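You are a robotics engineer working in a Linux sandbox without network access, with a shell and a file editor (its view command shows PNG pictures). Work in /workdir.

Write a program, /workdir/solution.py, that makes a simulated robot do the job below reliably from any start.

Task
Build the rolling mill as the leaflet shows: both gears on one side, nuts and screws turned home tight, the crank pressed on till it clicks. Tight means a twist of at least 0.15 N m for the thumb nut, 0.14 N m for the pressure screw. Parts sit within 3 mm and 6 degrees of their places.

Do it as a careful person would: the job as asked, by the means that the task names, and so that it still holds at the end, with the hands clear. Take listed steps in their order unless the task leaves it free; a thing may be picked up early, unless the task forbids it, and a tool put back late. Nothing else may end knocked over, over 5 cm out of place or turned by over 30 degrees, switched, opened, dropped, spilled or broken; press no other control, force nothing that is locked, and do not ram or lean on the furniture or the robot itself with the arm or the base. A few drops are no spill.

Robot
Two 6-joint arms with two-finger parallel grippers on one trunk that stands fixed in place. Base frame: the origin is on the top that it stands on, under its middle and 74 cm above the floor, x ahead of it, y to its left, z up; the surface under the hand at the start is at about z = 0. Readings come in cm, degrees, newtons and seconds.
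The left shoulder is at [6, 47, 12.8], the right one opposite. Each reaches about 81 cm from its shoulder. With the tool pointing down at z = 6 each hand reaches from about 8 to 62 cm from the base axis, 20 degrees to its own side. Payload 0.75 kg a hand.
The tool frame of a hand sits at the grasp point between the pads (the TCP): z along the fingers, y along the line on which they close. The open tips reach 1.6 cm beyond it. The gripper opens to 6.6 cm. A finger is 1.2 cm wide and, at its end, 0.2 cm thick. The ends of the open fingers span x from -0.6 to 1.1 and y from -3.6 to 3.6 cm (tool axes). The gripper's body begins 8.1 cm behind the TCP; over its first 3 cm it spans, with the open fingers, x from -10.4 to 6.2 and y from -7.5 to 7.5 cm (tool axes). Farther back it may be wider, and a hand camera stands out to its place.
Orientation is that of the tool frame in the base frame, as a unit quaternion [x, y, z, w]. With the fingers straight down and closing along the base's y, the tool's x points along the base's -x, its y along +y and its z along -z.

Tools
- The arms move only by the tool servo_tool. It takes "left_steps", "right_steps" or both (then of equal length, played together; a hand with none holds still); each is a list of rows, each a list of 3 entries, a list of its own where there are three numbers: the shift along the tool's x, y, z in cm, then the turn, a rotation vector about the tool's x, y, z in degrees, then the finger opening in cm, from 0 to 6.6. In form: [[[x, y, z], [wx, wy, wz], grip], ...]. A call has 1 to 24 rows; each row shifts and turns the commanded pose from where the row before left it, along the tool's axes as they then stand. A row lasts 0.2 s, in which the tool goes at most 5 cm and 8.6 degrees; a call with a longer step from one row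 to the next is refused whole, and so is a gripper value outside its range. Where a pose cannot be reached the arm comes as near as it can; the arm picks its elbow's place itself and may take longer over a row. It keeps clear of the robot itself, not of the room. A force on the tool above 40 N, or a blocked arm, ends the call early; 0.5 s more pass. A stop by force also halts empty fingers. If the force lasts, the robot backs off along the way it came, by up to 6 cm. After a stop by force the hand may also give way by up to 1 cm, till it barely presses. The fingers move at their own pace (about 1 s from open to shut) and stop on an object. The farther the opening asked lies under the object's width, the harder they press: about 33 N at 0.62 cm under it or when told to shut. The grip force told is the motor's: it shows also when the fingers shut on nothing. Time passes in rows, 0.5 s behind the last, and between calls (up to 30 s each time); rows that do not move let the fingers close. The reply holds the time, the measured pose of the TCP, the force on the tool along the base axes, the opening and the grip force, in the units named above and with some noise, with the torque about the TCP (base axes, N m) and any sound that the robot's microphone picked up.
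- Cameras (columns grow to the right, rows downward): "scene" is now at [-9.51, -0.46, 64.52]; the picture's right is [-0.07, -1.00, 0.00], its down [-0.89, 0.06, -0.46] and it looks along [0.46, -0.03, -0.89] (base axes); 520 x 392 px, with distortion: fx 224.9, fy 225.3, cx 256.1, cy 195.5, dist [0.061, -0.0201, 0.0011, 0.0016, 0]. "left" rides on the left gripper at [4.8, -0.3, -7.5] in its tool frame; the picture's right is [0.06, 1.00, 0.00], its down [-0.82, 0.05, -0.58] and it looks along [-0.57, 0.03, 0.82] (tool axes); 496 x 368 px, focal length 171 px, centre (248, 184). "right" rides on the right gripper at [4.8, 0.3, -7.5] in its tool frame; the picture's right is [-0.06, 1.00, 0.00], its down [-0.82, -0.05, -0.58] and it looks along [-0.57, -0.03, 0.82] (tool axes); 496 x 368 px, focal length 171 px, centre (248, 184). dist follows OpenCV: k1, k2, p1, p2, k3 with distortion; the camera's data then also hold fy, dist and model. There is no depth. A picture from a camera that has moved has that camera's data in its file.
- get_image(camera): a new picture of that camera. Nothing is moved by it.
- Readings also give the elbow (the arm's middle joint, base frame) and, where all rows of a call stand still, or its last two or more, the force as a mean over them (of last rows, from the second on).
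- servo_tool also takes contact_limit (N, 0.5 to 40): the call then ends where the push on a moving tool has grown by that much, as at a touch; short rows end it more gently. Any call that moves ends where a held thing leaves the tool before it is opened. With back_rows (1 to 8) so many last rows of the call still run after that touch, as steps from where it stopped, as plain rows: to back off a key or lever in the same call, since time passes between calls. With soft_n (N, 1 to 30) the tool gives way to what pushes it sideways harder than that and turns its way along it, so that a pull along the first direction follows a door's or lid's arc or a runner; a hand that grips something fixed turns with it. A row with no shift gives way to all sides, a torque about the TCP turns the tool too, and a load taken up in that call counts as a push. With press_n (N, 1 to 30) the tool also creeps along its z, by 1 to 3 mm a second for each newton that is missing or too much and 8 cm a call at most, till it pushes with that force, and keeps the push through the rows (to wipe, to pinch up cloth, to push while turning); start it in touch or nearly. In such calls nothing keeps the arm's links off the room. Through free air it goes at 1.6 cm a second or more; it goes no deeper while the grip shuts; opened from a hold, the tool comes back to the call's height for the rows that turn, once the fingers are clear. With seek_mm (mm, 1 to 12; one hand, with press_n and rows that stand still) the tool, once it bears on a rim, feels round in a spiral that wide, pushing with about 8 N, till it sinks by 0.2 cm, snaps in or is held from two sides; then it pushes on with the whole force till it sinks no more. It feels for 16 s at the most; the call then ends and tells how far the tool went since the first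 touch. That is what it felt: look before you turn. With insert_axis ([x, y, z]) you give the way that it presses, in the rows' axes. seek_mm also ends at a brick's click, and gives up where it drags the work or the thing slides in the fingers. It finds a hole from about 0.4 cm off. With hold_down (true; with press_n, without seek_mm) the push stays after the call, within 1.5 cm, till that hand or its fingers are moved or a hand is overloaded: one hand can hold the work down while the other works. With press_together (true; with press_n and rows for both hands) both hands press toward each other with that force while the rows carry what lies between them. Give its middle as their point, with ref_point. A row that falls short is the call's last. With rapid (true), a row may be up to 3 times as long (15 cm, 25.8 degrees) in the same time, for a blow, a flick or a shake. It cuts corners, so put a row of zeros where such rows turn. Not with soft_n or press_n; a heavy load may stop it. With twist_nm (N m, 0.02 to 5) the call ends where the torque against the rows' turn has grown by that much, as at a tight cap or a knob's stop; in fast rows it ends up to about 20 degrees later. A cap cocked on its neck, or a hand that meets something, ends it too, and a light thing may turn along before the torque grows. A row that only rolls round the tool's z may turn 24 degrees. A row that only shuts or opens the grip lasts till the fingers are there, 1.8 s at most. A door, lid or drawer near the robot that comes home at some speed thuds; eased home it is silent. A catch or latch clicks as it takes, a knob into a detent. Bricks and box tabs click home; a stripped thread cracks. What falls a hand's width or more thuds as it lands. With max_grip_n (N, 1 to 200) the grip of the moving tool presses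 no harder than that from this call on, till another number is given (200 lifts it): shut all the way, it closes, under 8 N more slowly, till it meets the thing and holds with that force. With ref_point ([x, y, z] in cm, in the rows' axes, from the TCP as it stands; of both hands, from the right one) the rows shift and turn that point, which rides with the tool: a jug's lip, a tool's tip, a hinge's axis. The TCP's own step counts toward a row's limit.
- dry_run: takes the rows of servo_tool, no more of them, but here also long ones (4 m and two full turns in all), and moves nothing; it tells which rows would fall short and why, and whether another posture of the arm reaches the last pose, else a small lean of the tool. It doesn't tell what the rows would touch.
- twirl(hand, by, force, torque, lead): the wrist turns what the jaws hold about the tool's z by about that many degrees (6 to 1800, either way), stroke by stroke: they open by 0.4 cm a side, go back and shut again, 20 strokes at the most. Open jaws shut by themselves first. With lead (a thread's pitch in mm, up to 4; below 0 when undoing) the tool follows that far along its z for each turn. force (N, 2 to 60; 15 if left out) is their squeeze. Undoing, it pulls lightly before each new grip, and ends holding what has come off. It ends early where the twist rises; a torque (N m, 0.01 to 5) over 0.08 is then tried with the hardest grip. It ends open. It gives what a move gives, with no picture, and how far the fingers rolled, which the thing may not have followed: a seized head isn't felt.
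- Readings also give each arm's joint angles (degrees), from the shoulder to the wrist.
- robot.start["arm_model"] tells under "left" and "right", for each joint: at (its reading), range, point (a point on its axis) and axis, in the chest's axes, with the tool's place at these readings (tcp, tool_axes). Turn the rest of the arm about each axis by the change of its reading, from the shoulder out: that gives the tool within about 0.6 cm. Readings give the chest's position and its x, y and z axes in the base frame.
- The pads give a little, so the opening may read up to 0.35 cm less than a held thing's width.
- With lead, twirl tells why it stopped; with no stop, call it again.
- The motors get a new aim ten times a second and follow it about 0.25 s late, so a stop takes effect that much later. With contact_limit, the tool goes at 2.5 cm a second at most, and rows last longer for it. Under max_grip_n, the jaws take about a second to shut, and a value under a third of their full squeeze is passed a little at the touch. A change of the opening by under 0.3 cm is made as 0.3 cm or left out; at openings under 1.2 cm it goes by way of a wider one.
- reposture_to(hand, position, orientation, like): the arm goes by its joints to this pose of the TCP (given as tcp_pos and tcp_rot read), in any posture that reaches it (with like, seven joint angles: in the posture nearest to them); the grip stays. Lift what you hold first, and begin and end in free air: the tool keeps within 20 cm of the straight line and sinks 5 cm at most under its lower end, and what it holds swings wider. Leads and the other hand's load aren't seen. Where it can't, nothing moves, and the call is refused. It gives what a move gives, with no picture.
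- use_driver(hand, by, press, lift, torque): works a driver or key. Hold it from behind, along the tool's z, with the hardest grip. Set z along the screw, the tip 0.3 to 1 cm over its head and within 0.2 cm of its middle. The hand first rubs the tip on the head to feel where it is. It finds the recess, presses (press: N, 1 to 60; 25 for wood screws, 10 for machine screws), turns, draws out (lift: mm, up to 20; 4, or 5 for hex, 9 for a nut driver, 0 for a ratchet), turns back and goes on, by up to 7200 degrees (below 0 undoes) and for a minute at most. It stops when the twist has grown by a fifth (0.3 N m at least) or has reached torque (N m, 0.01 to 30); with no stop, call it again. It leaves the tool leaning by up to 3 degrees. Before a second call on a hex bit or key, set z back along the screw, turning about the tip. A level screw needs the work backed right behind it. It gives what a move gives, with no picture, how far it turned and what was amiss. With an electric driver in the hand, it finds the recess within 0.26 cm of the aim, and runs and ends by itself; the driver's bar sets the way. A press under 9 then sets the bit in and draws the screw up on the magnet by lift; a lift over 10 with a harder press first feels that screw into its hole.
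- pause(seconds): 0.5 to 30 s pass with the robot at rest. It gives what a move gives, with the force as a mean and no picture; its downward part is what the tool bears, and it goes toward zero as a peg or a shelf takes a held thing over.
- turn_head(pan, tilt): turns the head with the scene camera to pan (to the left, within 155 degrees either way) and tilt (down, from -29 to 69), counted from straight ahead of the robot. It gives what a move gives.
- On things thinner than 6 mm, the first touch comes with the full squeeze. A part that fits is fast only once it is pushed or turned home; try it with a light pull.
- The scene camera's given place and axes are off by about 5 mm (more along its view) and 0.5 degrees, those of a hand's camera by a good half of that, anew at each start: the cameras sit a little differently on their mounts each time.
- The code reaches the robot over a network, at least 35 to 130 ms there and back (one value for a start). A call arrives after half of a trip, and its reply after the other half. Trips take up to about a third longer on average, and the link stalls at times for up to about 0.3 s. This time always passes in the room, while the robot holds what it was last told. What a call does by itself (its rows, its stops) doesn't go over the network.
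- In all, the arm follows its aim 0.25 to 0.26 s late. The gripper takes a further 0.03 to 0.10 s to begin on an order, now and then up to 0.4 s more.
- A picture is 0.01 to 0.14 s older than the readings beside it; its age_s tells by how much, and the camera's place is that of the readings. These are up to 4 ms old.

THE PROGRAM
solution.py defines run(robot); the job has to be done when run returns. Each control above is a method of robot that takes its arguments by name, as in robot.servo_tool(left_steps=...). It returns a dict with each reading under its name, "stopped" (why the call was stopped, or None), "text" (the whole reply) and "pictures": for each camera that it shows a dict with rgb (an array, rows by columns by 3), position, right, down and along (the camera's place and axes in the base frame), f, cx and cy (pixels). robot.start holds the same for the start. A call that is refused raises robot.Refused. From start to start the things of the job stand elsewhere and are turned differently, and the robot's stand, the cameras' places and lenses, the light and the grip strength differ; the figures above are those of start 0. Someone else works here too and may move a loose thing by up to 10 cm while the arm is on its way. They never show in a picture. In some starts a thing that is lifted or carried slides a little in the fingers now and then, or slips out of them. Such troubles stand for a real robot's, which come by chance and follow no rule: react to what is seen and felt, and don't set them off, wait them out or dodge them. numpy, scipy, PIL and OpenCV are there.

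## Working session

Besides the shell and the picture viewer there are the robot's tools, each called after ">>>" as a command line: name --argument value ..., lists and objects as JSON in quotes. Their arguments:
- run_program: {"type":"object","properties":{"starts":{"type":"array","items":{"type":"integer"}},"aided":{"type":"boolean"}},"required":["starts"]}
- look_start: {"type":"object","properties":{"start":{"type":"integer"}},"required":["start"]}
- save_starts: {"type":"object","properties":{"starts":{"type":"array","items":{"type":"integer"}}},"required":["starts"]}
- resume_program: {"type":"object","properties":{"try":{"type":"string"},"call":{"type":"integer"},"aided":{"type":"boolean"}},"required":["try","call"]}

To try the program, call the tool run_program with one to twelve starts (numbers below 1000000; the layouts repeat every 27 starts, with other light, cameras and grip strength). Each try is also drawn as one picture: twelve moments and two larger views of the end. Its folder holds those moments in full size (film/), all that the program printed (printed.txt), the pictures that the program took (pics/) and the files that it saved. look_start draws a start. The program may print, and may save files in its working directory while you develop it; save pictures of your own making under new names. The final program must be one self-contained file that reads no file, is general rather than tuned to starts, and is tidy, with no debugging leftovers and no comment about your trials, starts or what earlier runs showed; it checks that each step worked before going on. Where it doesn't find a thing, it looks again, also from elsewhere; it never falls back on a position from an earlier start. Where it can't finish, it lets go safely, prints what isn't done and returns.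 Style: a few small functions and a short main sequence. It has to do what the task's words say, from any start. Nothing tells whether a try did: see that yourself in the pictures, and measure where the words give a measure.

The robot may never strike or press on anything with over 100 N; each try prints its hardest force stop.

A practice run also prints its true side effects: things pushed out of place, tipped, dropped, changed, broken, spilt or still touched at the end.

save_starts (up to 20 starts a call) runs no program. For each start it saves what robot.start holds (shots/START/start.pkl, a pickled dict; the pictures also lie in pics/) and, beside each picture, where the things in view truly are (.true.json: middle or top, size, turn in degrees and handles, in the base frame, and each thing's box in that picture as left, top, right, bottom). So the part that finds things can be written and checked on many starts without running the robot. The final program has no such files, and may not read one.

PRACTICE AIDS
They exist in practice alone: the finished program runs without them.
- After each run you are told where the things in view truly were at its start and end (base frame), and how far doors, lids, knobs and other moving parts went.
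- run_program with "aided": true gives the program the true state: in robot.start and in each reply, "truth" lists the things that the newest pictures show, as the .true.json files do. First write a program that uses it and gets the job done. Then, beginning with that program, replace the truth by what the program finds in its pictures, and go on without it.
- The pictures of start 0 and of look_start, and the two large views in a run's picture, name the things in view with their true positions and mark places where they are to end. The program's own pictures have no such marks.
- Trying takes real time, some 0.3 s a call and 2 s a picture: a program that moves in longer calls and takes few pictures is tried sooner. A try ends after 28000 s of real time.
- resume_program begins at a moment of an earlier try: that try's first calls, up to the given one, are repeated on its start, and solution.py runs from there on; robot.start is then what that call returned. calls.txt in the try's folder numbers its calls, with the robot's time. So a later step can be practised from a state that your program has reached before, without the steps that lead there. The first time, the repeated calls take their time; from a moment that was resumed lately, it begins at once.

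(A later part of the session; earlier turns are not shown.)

>>> run_program --starts '[3,4,5,6,7,8,9,10,11,12,13,14]' --aided true

```text
start 3: the program ran to its end; ended at 116 s after 70 calls; force stops 0; side effects: none; picture: runs/014_start3/film.png
truly, at the start (base frame, cm): bronze bearing middle [0.2, -16.1, 2.3], turned -136.0 degrees; bronze bearing middle [5.2, -25.6, 2.5], turned -87.0 degrees; bronze bearing middle [5.5, -32.4, 2.5], turned -87.0 degrees; bronze bearing middle [10.3, -17.8, 2.5], turned 15.0 degrees; pressure block middle [11.3, -23.4, 1.9], turned -35.0 degrees; pressure block middle [12.3, -34.3, 1.9], turned -102.0 degrees; drive roller middle [2.7, 20.5, 2.9], turned 39.0 degrees; top roller middle [8.6, 23.2, 2.9], turned 24.0 degrees; mill bridge middle [20.1, 19.0, 1.7], turned 111.0 degrees; thumb nut middle [19.5, -15.1, 1.5], turned -172.0 degrees; pressure screw middle [32.0, -27.4, 1.5], turned -94.0 degrees; thumb nut middle [10.0, -29.0, 1.5], turned 50.0 degrees; pressure screw middle [24.1, -23.9, 3.8], turned 93.0 degrees; mill crank middle [22.0, -31.1, 2.0], turned 3.0 degrees; fittings board middle [14.7, -25.2, 1.5], turned -87.0 degrees; roller board middle [10.7, 23.1, 1.6], turned -73.0 degrees
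truly, at the end (base frame, cm): bronze bearing middle [0.2, -16.1, 2.3], turned -136.0 degrees; bronze bearing middle [5.2, -25.6, 2.5], turned -87.0 degrees; bronze bearing middle [5.5, -32.4, 2.5], turned -87.0 degrees; bronze bearing middle [10.3, -17.8, 2.5], turned 15.0 degrees; pressure block middle [11.3, -23.4, 1.9], turned -35.0 degrees; pressure block middle [12.3, -34.3, 1.9], turned -102.0 degrees; drive roller middle [2.7, 20.5, 2.9], turned 39.0 degrees; top roller middle [8.6, 23.2, 2.9], turned 24.0 degrees; mill bridge middle [20.1, 19.0, 1.7], turned 111.0 degrees; thumb nut middle [19.5, -15.1, 1.5], turned -172.0 degrees; pressure screw middle [32.0, -27.4, 1.5], turned -94.0 degrees; thumb nut middle [10.0, -29.0, 1.5], turned 50.0 degrees; pressure screw middle [24.1, -23.9, 3.8], turned 93.0 degrees; mill crank middle [22.0, -31.1, 2.0], turned 3.0 degrees; fittings board middle [14.7, -25.2, 1.5], turned -87.0 degrees; roller board middle [10.7, 23.1, 1.6], turned -73.0 degrees
mount 0.95 mount 0.96 right 0.63 left 0.76 real 69 sim 115.9

start 4: the program ran to its end; ended at 108 s after 70 calls; force stops 0; side effects: none; picture: runs/014_start4/film.png
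truly, at the start (base frame, cm): bronze bearing middle [4.2, -14.5, 2.5], turned -13.0 degrees; bronze bearing middle [6.3, -24.7, 2.5], turned -161.0 degrees; bronze bearing middle [2.5, -31.6, 2.5], turned 32.0 degrees; bronze bearing middle [11.8, -17.8, 2.5], turned -93.0 degrees; pressure block middle [11.5, -24.6, 1.9], turned -93.0 degrees; pressure block middle [12.5, -34.1, 1.9], turned -135.0 degrees; drive roller middle [1.3, 24.9, 2.9], turned -50.0 degrees; top roller middle [7.7, 26.5, 2.9], turned -55.0 degrees; mill bridge middle [16.7, 26.7, 1.7], turned -84.0 degrees; thumb nut middle [26.6, -11.6, 0.7], turned -8.0 degrees; pressure screw middle [24.0, -17.9, 3.8], turned 87.0 degrees; thumb nut middle [17.6, -22.9, 1.5], turned 87.0 degrees; pressure screw middle [23.7, -24.3, 3.8], turned 87.0 degrees; mill crank middle [20.9, -31.3, 2.0], turned -3.0 degrees; rolling mill leaflet middle [44.6, -3.0, 13.3], turned -107.0 degrees; mill frame middle [17.5, 2.0, 8.9], turned -90.0 degrees
truly, at the end (base frame, cm): bronze bearing middle [4.2, -14.5, 2.5], turned -13.0 degrees; bronze bearing middle [6.3, -24.7, 2.5], turned -161.0 degrees; bronze bearing middle [2.5, -31.6, 2.5], turned 32.0 degrees; bronze bearing middle [11.8, -17.8, 2.5], turned -93.0 degrees; pressure block middle [11.5, -24.6, 1.9], turned -93.0 degrees; pressure block middle [12.5, -34.1, 1.9], turned -135.0 degrees; drive roller middle [1.3, 24.9, 2.9], turned -50.0 degrees; top roller middle [7.7, 26.5, 2.9], turned -55.0 degrees; mill bridge middle [16.7, 26.7, 1.7], turned -84.0 degrees; thumb nut middle [26.6, -11.6, 0.7], turned -8.0 degrees; pressure screw middle [24.0, -17.9, 3.8], turned 87.0 degrees; thumb nut middle [17.6, -22.9, 1.5], turned 87.0 degrees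; pressure screw middle [23.7, -24.3, 3.8], turned 87.0 degrees; mill crank middle [20.9, -31.3, 2.0], turned -3.0 degrees; fittings board middle [14.2, -24.7, 1.5], turned -93.0 degrees; roller board middle [9.8, 26.0, 1.6], turned -84.0 degrees
mount 0.95 mount 0.98 right 0.76 left 0.75 real 53 sim 107.6

start 5: the program ran to its end; ended at 102 s after 70 calls; force stops 0; side effects: none; picture: runs/014_start5/film.png
truly, at the start (base frame, cm): bronze bearing middle [-0.4, -18.4, 2.1], turned -140.0 degrees; bronze bearing middle [5.0, -23.0, 2.5], turned -90.0 degrees; bronze bearing middle [5.0, -29.8, 2.5], turned -90.0 degrees; bronze bearing middle [8.9, -11.0, 2.1], turned -77.0 degrees; pressure block middle [11.8, -23.0, 1.9], turned -90.0 degrees; pressure block middle [10.6, -35.3, 1.3], turned -130.0 degrees; drive roller middle [3.8, 24.7, 2.9], turned -57.0 degrees; top roller middle [10.3, 25.5, 2.9], turned -62.0 degrees; mill bridge middle [19.3, 24.6, 1.7], turned -91.0 degrees; thumb nut middle [6.4, -18.2, 1.5], turned 49.0 degrees; pressure screw middle [24.0, -15.8, 3.8], turned 90.0 degrees; thumb nut middle [9.9, -30.1, 1.5], turned 91.0 degrees; pressure screw middle [25.5, -20.8, 2.3], turned -160.0 degrees; mill crank middle [21.5, -29.3, 2.0], turned 0.0 degrees; rolling mill leaflet middle [44.7, -6.5, 13.3], turned -82.0 degrees; fittings board middle [14.5, -23.0, 1.5], turned -90.0 degrees
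truly, at the end (base frame, cm): bronze bearing middle [-0.4, -18.4, 2.1], turned -140.0 degrees; bronze bearing middle [5.0, -23.0, 2.5], turned -90.0 degrees; bronze bearing middle [5.0, -29.8, 2.5], turned -90.0 degrees; bronze bearing middle [8.9, -11.0, 2.1], turned -77.0 degrees; pressure block middle [11.8, -23.0, 1.9], turned -90.0 degrees; pressure block middle [10.6, -35.3, 1.3], turned -130.0 degrees; drive roller middle [3.8, 24.7, 2.9], turned -57.0 degrees; top roller middle [10.3, 25.5, 2.9], turned -62.0 degrees; mill bridge middle [19.3, 24.6, 1.7], turned -91.0 degrees; thumb nut middle [6.4, -18.2, 1.5], turned 49.0 degrees; pressure screw middle [24.0, -15.8, 3.8], turned 90.0 degrees; thumb nut middle [9.9, -30.1, 1.5], turned 91.0 degrees; pressure screw middle [25.5, -20.8, 2.3], turned -160.0 degrees; mill crank middle [21.5, -29.3, 2.0], turned 0.0 degrees; fittings board middle [14.5, -23.0, 1.5], turned -90.0 degrees; roller board middle [12.3, 24.7, 1.6], turned -91.0 degrees
mount 0.95 mount 0.98 right 0.69 left 0.74 real 46 sim 102.0

start 6: the program ran to its end; ended at 105 s after 70 calls; force stops 0; side effects: none; picture: runs/014_start6/film.png
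truly, at the start (base frame, cm): bronze bearing middle [7.8, -18.5, 2.5], turned -174.0 degrees; bronze bearing middle [2.0, -23.0, 2.5], turned 92.0 degrees; bronze bearing middle [5.4, -33.1, 2.5], turned -171.0 degrees; bronze bearing middle [8.9, -12.2, 2.2], turned -179.0 degrees; pressure block middle [11.7, -29.4, 1.9], turned -59.0 degrees; pressure block middle [14.0, -35.4, 1.6], turned 136.0 degrees; drive roller middle [4.3, 25.6, 2.9], turned -68.0 degrees; top roller middle [10.8, 26.9, 2.9], turned -69.0 degrees; mill bridge middle [20.1, 31.4, 1.7], turned -57.0 degrees; thumb nut middle [12.9, -18.4, 1.5], turned 158.0 degrees; pressure screw middle [25.9, -22.6, 1.4], turned -77.0 degrees; thumb nut middle [4.3, -27.9, 1.5], turned -176.0 degrees; pressure screw middle [36.9, -27.3, 1.5], turned 169.0 degrees; mill crank middle [21.6, -29.0, 2.0], turned 7.0 degrees; fittings board middle [13.9, -23.6, 1.5], turned -83.0 degrees; rolling mill leaflet middle [44.7, 10.1, 13.3], turned -101.0 degrees
truly, at the end (base frame, cm): bronze bearing middle [7.8, -18.5, 2.5], turned -174.0 degrees; bronze bearing middle [2.0, -23.0, 2.5], turned 92.0 degrees; bronze bearing middle [5.4, -33.1, 2.5], turned -171.0 degrees; bronze bearing middle [8.9, -12.2, 2.2], turned -179.0 degrees; pressure block middle [11.7, -29.4, 1.9], turned -59.0 degrees; pressure block middle [14.0, -35.4, 1.6], turned 136.0 degrees; drive roller middle [4.3, 25.6, 2.9], turned -68.0 degrees; top roller middle [10.8, 26.9, 2.9], turned -69.0 degrees; mill bridge middle [20.1, 31.4, 1.7], turned -57.0 degrees; thumb nut middle [12.9, -18.4, 1.5], turned 158.0 degrees; pressure screw middle [25.9, -22.6, 1.4], turned -77.0 degrees; thumb nut middle [4.3, -27.9, 1.5], turned -176.0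 degrees; pressure screw middle [36.9, -27.3, 1.5], turned 169.0 degrees; mill crank middle [21.6, -29.0, 2.0], turned 7.0 degrees; fittings board middle [13.9, -23.6, 1.5], turned -83.0 degrees; roller board middle [12.8, 26.3, 1.6], turned -87.0 degrees
mount 0.97 mount 0.99 right 0.77 left 0.78 real 52 sim 104.5

start 7: the program ran to its end; ended at 102 s after 70 calls; force stops 0; side effects: none; picture: runs/014_start7/film.png
truly, at the start (base frame, cm): bronze bearing middle [4.2, -11.3, 2.3], turned 45.0 degrees; bronze bearing middle [4.7, -22.7, 2.5], turned -97.0 degrees; bronze bearing middle [3.8, -29.5, 2.5], turned -97.0 degrees; bronze bearing middle [10.7, -17.6, 2.5], turned -171.0 degrees; pressure block middle [11.4, -23.6, 1.9], turned -97.0 degrees; pressure block middle [10.6, -30.3, 1.9], turned -97.0 degrees; drive roller middle [3.2, 25.5, 2.9], turned -64.0 degrees; top roller middle [9.6, 27.2, 2.9], turned -66.0 degrees; mill bridge middle [18.1, 32.3, 1.7], turned 62.0 degrees; thumb nut middle [21.1, -15.5, 1.5], turned -71.0 degrees; pressure screw middle [27.3, -14.1, 1.0], turned 81.0 degrees; thumb nut middle [17.7, -22.3, 1.5], turned 83.0 degrees; pressure screw middle [23.6, -24.3, 3.8], turned 83.0 degrees; mill crank middle [20.3, -31.0, 2.0], turned -7.0 degrees; fittings board middle [14.1, -23.9, 1.5], turned -97.0 degrees; roller board middle [11.6, 26.7, 1.6], turned -84.0 degrees
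truly, at the end (base frame, cm): bronze bearing middle [4.2, -11.3, 2.3], turned 45.0 degrees; bronze bearing middle [4.7, -22.7, 2.5], turned -97.0 degrees; bronze bearing middle [3.8, -29.5, 2.5], turned -97.0 degrees; bronze bearing middle [10.7, -17.6, 2.5], turned -171.0 degrees; pressure block middle [11.4, -23.6, 1.9], turned -97.0 degrees; pressure block middle [10.6, -30.3, 1.9], turned -97.0 degrees; drive roller middle [3.2, 25.5, 2.9], turned -64.0 degrees; top roller middle [9.6, 27.2, 2.9], turned -66.0 degrees; mill bridge middle [18.1, 32.3, 1.7], turned 62.0 degrees; thumb nut middle [21.1, -15.5, 1.5], turned -71.0 degrees; pressure screw middle [27.3, -14.1, 1.0], turned 81.0 degrees; thumb nut middle [17.7, -22.3, 1.5], turned 83.0 degrees; pressure screw middle [23.6, -24.3, 3.8], turned 83.0 degrees; mill crank middle [20.3, -31.0, 2.0], turned -7.0 degrees; fittings board middle [14.1, -23.9, 1.5], turned -97.0 degrees; roller board middle [11.6, 26.7, 1.6], turned -84.0 degrees
mount 0.95 mount 0.98 right 0.73 left 0.77 real 50 sim 101.5

start 8: the program ran to its end; ended at 107 s after 70 calls; force stops 0; side effects: none; picture: runs/014_start8/film.png
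truly, at the start (base frame, cm): bronze bearing middle [4.2, -11.4, 2.5], turned -101.0 degrees; bronze bearing middle [10.9, -28.4, 2.5], turned -2.0 degrees; bronze bearing middle [4.3, -28.8, 2.5], turned -7.0 degrees; bronze bearing middle [12.1, -16.2, 2.5], turned -100.0 degrees; pressure block middle [10.8, -22.9, 1.9], turned -100.0 degrees; pressure block middle [8.8, -34.3, 1.6], turned 51.0 degrees; drive roller middle [9.2, 21.5, 2.9], turned -65.0 degrees; top roller middle [15.4, 23.7, 2.9], turned -66.0 degrees; mill bridge middle [23.2, 33.7, 1.7], turned -137.0 degrees; thumb nut middle [18.2, -16.6, 1.5], turned 80.0 degrees; pressure screw middle [25.8, -19.0, 2.3], turned 40.0 degrees; thumb nut middle [17.2, -22.0, 1.5], turned 80.0 degrees; pressure screw middle [23.0, -24.3, 3.8], turned 80.0 degrees; mill crank middle [19.2, -30.8, 2.0], turned -10.0 degrees; fittings board middle [13.5, -23.4, 1.5], turned -100.0 degrees; rolling mill leaflet middle [47.1, 12.2, 13.3], turned -76.0 degrees
truly, at the end (base frame, cm): bronze bearing middle [4.2, -11.4, 2.5], turned -101.0 degrees; bronze bearing middle [10.9, -28.4, 2.5], turned -2.0 degrees; bronze bearing middle [4.3, -28.8, 2.5], turned -7.0 degrees; bronze bearing middle [12.1, -16.2, 2.5], turned -100.0 degrees; pressure block middle [10.8, -22.9, 1.9], turned -100.0 degrees; pressure block middle [8.8, -34.3, 1.6], turned 51.0 degrees; drive roller middle [9.2, 21.5, 2.9], turned -65.0 degrees; top roller middle [15.4, 23.7, 2.9], turned -66.0 degrees; mill bridge middle [23.2, 33.7, 1.7], turned -137.0 degrees; thumb nut middle [18.2, -16.6, 1.5], turned 80.0 degrees; pressure screw middle [25.8, -19.0, 2.3], turned 40.0 degrees; thumb nut middle [17.2, -22.0, 1.5], turned 80.0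 degrees; pressure screw middle [23.0, -24.3, 3.8], turned 80.0 degrees; mill crank middle [19.2, -30.8, 2.0], turned -10.0 degrees; roller board middle [17.5, 23.4, 1.6], turned -79.0 degrees; fittings board middle [13.5, -23.4, 1.5], turned -100.0 degrees
mount 0.98 mount 0.98 right 0.68 left 0.74 real 52 sim 106.8

start 9: the program ran to its end; ended at 114 s after 70 calls; force stops 0; side effects: none; picture: runs/014_start9/film.png
truly, at the start (base frame, cm): bronze bearing middle [1.8, -15.4, 2.5], turned 42.0 degrees; bronze bearing middle [4.7, -24.6, 2.5], turned -89.0 degrees; bronze bearing middle [6.1, -33.2, 2.5], turned 127.0 degrees; bronze bearing middle [9.6, -11.2, 1.7], turned 91.0 degrees; pressure block middle [11.5, -24.4, 1.9], turned -89.0 degrees; pressure block middle [11.7, -31.2, 1.9], turned -89.0 degrees; drive roller middle [1.6, 25.5, 2.9], turned 11.0 degrees; top roller middle [8.0, 26.8, 2.9], turned -2.0 degrees; mill bridge middle [16.6, 20.7, 1.7], turned -93.0 degrees; thumb nut middle [17.5, -15.2, 1.5], turned 162.0 degrees; pressure screw middle [32.7, -29.2, 1.5], turned -43.0 degrees; thumb nut middle [17.5, -22.3, 1.5], turned 91.0 degrees; pressure screw middle [30.5, -16.1, 3.0], turned 28.0 degrees; mill crank middle [21.3, -30.5, 2.0], turned 1.0 degrees; fittings board middle [14.2, -24.4, 1.5], turned -89.0 degrees; rolling mill leaflet middle [45.6, 0.5, 13.3], turned -84.0 degrees
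truly, at the end (base frame, cm): bronze bearing middle [1.8, -15.4, 2.5], turned 42.0 degrees; bronze bearing middle [4.7, -24.6, 2.5], turned -89.0 degrees; bronze bearing middle [6.1, -33.2, 2.5], turned 127.0 degrees; bronze bearing middle [9.6, -11.2, 1.7], turned 91.0 degrees; pressure block middle [11.5, -24.4, 1.9], turned -89.0 degrees; pressure block middle [11.7, -31.2, 1.9], turned -89.0 degrees; drive roller middle [1.6, 25.5, 2.9], turned 11.0 degrees; top roller middle [8.0, 26.8, 2.9], turned -2.0 degrees; mill bridge middle [16.6, 20.7, 1.7], turned -93.0 degrees; thumb nut middle [17.5, -15.2, 1.5], turned 162.0 degrees; pressure screw middle [32.7, -29.2, 1.5], turned -43.0 degrees; thumb nut middle [17.5, -22.3, 1.5], turned 91.0 degrees; pressure screw middle [30.5, -16.1, 3.0], turned 28.0 degrees; mill crank middle [21.3, -30.5, 2.0], turned 1.0 degrees; fittings board middle [14.2, -24.4, 1.5], turned -89.0 degrees; roller board middle [10.0, 26.2, 1.6], turned -87.0 degrees
mount 0.96 mount 0.97 right 0.62 left 0.74 real 59 sim 114.2

start 10: the program ran to its end; ended at 105 s after 70 calls; force stops 0; side effects: none; picture: runs/014_start10/film.png
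truly, at the start (base frame, cm): bronze bearing middle [0.7, -14.9, 2.5], turned -136.0 degrees; bronze bearing middle [5.1, -23.2, 2.5], turned -148.0 degrees; bronze bearing middle [3.5, -31.1, 2.5], turned -92.0 degrees; bronze bearing middle [9.1, -10.6, 1.3], turned 98.0 degrees; pressure block middle [10.5, -24.5, 1.9], turned -92.0 degrees; pressure block middle [11.6, -30.2, 1.9], turned 30.0 degrees; drive roller middle [3.9, 25.4, 2.9], turned -54.0 degrees; top roller middle [10.3, 26.6, 2.9], turned -59.0 degrees; mill bridge middle [19.3, 26.2, 1.7], turned -88.0 degrees; thumb nut middle [13.0, -19.8, 1.5], turned -105.0 degrees; pressure screw middle [23.0, -17.7, 3.8], turned 88.0 degrees; thumb nut middle [16.7, -22.7, 1.5], turned 88.0 degrees; pressure screw middle [37.5, -27.6, 1.5], turned -88.0 degrees; mill crank middle [20.0, -31.1, 2.0], turned -2.0 degrees; fittings board middle [13.2, -24.6, 1.5], turned -92.0 degrees; roller board middle [12.3, 25.9, 1.6], turned -88.0 degrees
truly, at the end (base frame, cm): bronze bearing middle [0.7, -14.9, 2.5], turned -136.0 degrees; bronze bearing middle [5.1, -23.2, 2.5], turned -148.0 degrees; bronze bearing middle [3.5, -31.1, 2.5], turned -92.0 degrees; bronze bearing middle [9.1, -10.6, 1.3], turned 98.0 degrees; pressure block middle [10.5, -24.5, 1.9], turned -92.0 degrees; pressure block middle [11.6, -30.2, 1.9], turned 30.0 degrees; drive roller middle [3.9, 25.4, 2.9], turned -54.0 degrees; top roller middle [10.3, 26.6, 2.9], turned -59.0 degrees; mill bridge middle [19.3, 26.2, 1.7], turned -88.0 degrees; thumb nut middle [13.0, -19.8, 1.5], turned -105.0 degrees; pressure screw middle [23.0, -17.7, 3.8], turned 88.0 degrees; thumb nut middle [16.7, -22.7, 1.5], turned 88.0 degrees;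 pressure screw middle [37.5, -27.6, 1.5], turned -88.0 degrees; mill crank middle [20.0, -31.1, 2.0], turned -2.0 degrees; fittings board middle [13.2, -24.6, 1.5], turned -92.0 degrees; roller board middle [12.3, 25.9, 1.6], turned -88.0 degrees
mount 0.96 mount 0.99 right 0.72 left 0.71 real 47 sim 104.7

start 11: the program ran to its end; ended at 105 s after 70 calls; force stops 0; side effects: none; picture: runs/014_start11/film.png
truly, at the start (base frame, cm): bronze bearing middle [2.7, -12.0, 2.4], turned 38.0 degrees; bronze bearing middle [5.0, -23.4, 2.5], turned -93.0 degrees; bronze bearing middle [4.8, -32.8, 2.5], turned -105.0 degrees; bronze bearing middle [10.2, -14.6, 2.5], turned -112.0 degrees; pressure block middle [11.8, -23.9, 1.9], turned -93.0 degrees; pressure block middle [12.3, -33.1, 1.9], turned 101.0 degrees; drive roller middle [1.9, 22.8, 2.9], turned -22.0 degrees; top roller middle [8.4, 23.8, 2.9], turned -34.0 degrees; mill bridge middle [18.1, 19.2, 1.7], turned 97.0 degrees; thumb nut middle [18.0, -11.0, 0.7], turned 89.0 degrees; pressure screw middle [24.4, -17.4, 3.8], turned 87.0 degrees; thumb nut middle [17.1, -23.1, 1.5], turned -72.0 degrees; pressure screw middle [24.0, -23.8, 3.8], turned 87.0 degrees; mill crank middle [21.1, -30.7, 2.0], turned -3.0 degrees; fittings board middle [14.4, -24.0, 1.5], turned -93.0 degrees; rolling mill leaflet middle [46.9, 9.7, 13.3], turned -105.0 degrees
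truly, at the end (base frame, cm): bronze bearing middle [2.7, -12.0, 2.4], turned 38.0 degrees; bronze bearing middle [5.0, -23.4, 2.5], turned -93.0 degrees; bronze bearing middle [4.8, -32.8, 2.5], turned -105.0 degrees; bronze bearing middle [10.2, -14.6, 2.5], turned -112.0 degrees; pressure block middle [11.8, -23.9, 1.9], turned -93.0 degrees; pressure block middle [12.3, -33.1, 1.9], turned 101.0 degrees; drive roller middle [1.9, 22.8, 2.9], turned -22.0 degrees; top roller middle [8.4, 23.8, 2.9], turned -34.0 degrees; mill bridge middle [18.1, 19.2, 1.7], turned 97.0 degrees; thumb nut middle [18.0, -11.0, 0.7], turned 89.0 degrees; pressure screw middle [24.4, -17.4, 3.8], turned 87.0 degrees; thumb nut middle [17.1, -23.1, 1.5], turned -72.0 degrees; pressure screw middle [24.0, -23.8, 3.8], turned 87.0 degrees; mill crank middle [21.1, -30.7, 2.0], turned -3.0 degrees; fittings board middle [14.4, -24.0, 1.5], turned -93.0 degrees; roller board middle [10.4, 23.1, 1.6], turned -90.0 degrees
mount 0.92 mount 0.98 right 0.71 left 0.76 real 50 sim 104.7

start 12: the program ran to its end; ended at 118 s after 70 calls; force stops 0; side effects: none; picture: runs/014_start12/film.png
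truly, at the start (base frame, cm): bronze bearing middle [3.6, -17.1, 2.5], turned -117.0 degrees; bronze bearing middle [2.9, -23.1, 2.5], turned 147.0 degrees; bronze bearing middle [4.1, -31.7, 2.5], turned -81.0 degrees; bronze bearing middle [14.8, -11.4, 2.3], turned 39.0 degrees; pressure block middle [11.8, -23.0, 1.9], turned -90.0 degrees; pressure block middle [9.9, -28.0, 1.9], turned -2.0 degrees; drive roller middle [6.1, 23.5, 2.9], turned -63.0 degrees; top roller middle [12.4, 25.3, 2.9], turned -65.0 degrees; mill bridge middle [19.4, 32.3, 1.7], turned 93.0 degrees; thumb nut middle [3.3, -11.6, 1.0], turned 61.0 degrees; pressure screw middle [33.2, -27.4, 1.5], turned -87.0 degrees; thumb nut middle [17.9, -21.0, 1.5], turned 90.0 degrees; pressure screw middle [25.9, -20.9, 2.3], turned -64.0 degrees; mill crank middle [21.5, -29.2, 2.0], turned 0.0 degrees; fittings board middle [14.5, -23.0, 1.5], turned -90.0 degrees; roller board middle [14.5, 24.8, 1.6], turned -83.0 degrees
truly, at the end (base frame, cm): bronze bearing middle [3.6, -17.1, 2.5], turned -117.0 degrees; bronze bearing middle [2.9, -23.1, 2.5], turned 147.0 degrees; bronze bearing middle [4.1, -31.7, 2.5], turned -81.0 degrees; bronze bearing middle [14.8, -11.4, 2.3], turned 39.0 degrees; pressure block middle [11.8, -23.0, 1.9], turned -90.0 degrees; pressure block middle [9.9, -28.0, 1.9], turned -2.0 degrees; drive roller middle [6.1, 23.5, 2.9], turned -63.0 degrees; top roller middle [12.4, 25.3, 2.9], turned -65.0 degrees; mill bridge middle [19.4, 32.3, 1.7], turned 93.0 degrees; thumb nut middle [3.3, -11.6, 1.0], turned 61.0 degrees; pressure screw middle [33.2, -27.4, 1.5], turned -87.0 degrees; thumb nut middle [17.9, -21.0, 1.5], turned 90.0 degrees; pressure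 screw middle [25.9, -20.9, 2.3], turned -64.0 degrees; mill crank middle [21.5, -29.2, 2.0], turned 0.0 degrees; roller board middle [14.5, 24.8, 1.6], turned -83.0 degrees; fittings board middle [14.5, -23.0, 1.5], turned -90.0 degrees
mount 0.94 mount 0.96 right 0.55 left 0.74 real 72 sim 117.8

start 13: the program ran to its end; ended at 116 s after 70 calls; force stops 0; side effects: none; picture: runs/014_start13/film.png
truly, at the start (base frame, cm): bronze bearing middle [3.4, -14.8, 2.5], turned 139.0 degrees; bronze bearing middle [6.5, -23.8, 2.5], turned -92.0 degrees; bronze bearing middle [6.2, -30.5, 2.5], turned -92.0 degrees; bronze bearing middle [18.3, -16.4, 2.5], turned -152.0 degrees; pressure block middle [12.0, -25.7, 1.9], turned 87.0 degrees; pressure block middle [14.6, -36.2, 1.3], turned -165.0 degrees; drive roller middle [3.5, 19.8, 2.9], turned -58.0 degrees; top roller middle [9.8, 21.7, 2.9], turned -60.0 degrees; mill bridge middle [18.3, 25.5, 1.7], turned 90.0 degrees; thumb nut middle [8.6, -11.6, 0.7], turned -6.0 degrees; pressure screw middle [25.7, -17.2, 3.8], turned 88.0 degrees; thumb nut middle [19.4, -22.2, 1.5], turned 88.0 degrees; pressure screw middle [25.5, -23.6, 3.8], turned 88.0 degrees; mill crank middle [22.8, -30.6, 2.0], turned -2.0 degrees; fittings board middle [16.0, -24.1, 1.5], turned -92.0 degrees
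truly, at the end (base frame, cm): bronze bearing middle [3.4, -14.8, 2.5], turned 139.0 degrees; bronze bearing middle [6.5, -23.8, 2.5], turned -92.0 degrees; bronze bearing middle [6.2, -30.5, 2.5], turned -92.0 degrees; bronze bearing middle [18.3, -16.4, 2.5], turned -152.0 degrees; pressure block middle [12.0, -25.7, 1.9], turned 87.0 degrees; pressure block middle [14.6, -36.2, 1.3], turned -165.0 degrees; drive roller middle [3.5, 19.8, 2.9], turned -58.0 degrees; top roller middle [9.8, 21.7, 2.9], turned -60.0 degrees; mill bridge middle [18.3, 25.5, 1.7], turned 90.0 degrees; thumb nut middle [8.6, -11.6, 0.7], turned -6.0 degrees; pressure screw middle [25.7, -17.2, 3.8], turned 88.0 degrees; thumb nut middle [19.4, -22.2, 1.5], turned 88.0 degrees; pressure screw middle [25.5, -23.6, 3.8], turned 88.0 degrees; mill crank middle [22.8, -30.6, 2.0], turned -2.0 degrees; fittings board middle [16.0, -24.1, 1.5], turned -92.0 degrees; roller board middle [11.9, 21.3, 1.6], turned -82.0 degrees
mount 0.96 mount 0.97 right 0.58 left 0.78 real 71 sim 115.8

start 14: the program ran to its end; ended at 109 s after 70 calls; force stops 0; side effects: none; picture: runs/014_start14/film.png
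truly, at the start (base frame, cm): bronze bearing middle [5.9, -14.1, 2.5], turned 65.0 degrees; bronze bearing middle [3.9, -22.3, 2.5], turned -130.0 degrees; bronze bearing middle [5.1, -30.7, 2.5], turned -11.0 degrees; bronze bearing middle [11.8, -16.2, 2.5], turned -90.0 degrees; pressure block middle [13.2, -22.3, 1.9], turned 135.0 degrees; pressure block middle [12.5, -35.0, 1.3], turned 162.0 degrees; drive roller middle [5.2, 20.7, 2.9], turned -64.0 degrees; top roller middle [11.4, 22.8, 2.9], turned -65.0 degrees; mill bridge middle [19.3, 33.6, 1.7], turned 164.0 degrees; thumb nut middle [21.7, -11.7, 1.1], turned -29.0 degrees; pressure screw middle [34.7, -27.5, 1.5], turned 2.0 degrees; thumb nut middle [17.9, -21.0, 1.5], turned 90.0 degrees; pressure screw middle [24.8, -20.0, 1.9], turned 154.0 degrees; mill crank middle [21.5, -29.2, 2.0], turned 0.0 degrees; fittings board middle [14.5, -23.0, 1.5], turned -90.0 degrees; rolling mill leaflet middle [44.4, 10.8, 13.3], turned -103.0 degrees
truly, at the end (base frame, cm): bronze bearing middle [5.9, -14.1, 2.5], turned 65.0 degrees; bronze bearing middle [3.9, -22.3, 2.5], turned -130.0 degrees; bronze bearing middle [5.1, -30.7, 2.5], turned -11.0 degrees; bronze bearing middle [11.8, -16.2, 2.5], turned -90.0 degrees; pressure block middle [13.2, -22.3, 1.9], turned 135.0 degrees; pressure block middle [12.5, -35.0, 1.3], turned 162.0 degrees; drive roller middle [5.2, 20.7, 2.9], turned -64.0 degrees; top roller middle [11.4, 22.8, 2.9], turned -65.0 degrees; mill bridge middle [19.3, 33.6, 1.7], turned 164.0 degrees; thumb nut middle [21.7, -11.7, 1.1], turned -29.0 degrees; pressure screw middle [34.7, -27.5, 1.5], turned 2.0 degrees; thumb nut middle [17.9, -21.0, 1.5], turned 90.0 degrees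; pressure screw middle [24.8, -20.0, 1.9], turned 154.0 degrees; mill crank middle [21.5, -29.2, 2.0], turned 0.0 degrees; fittings board middle [14.5, -23.0, 1.5], turned -90.0 degrees; roller board middle [13.5, 22.5, 1.6], turned -79.0 degrees
mount 0.94 mount 0.97 right 0.74 left 0.76 real 53 sim 109.3
```

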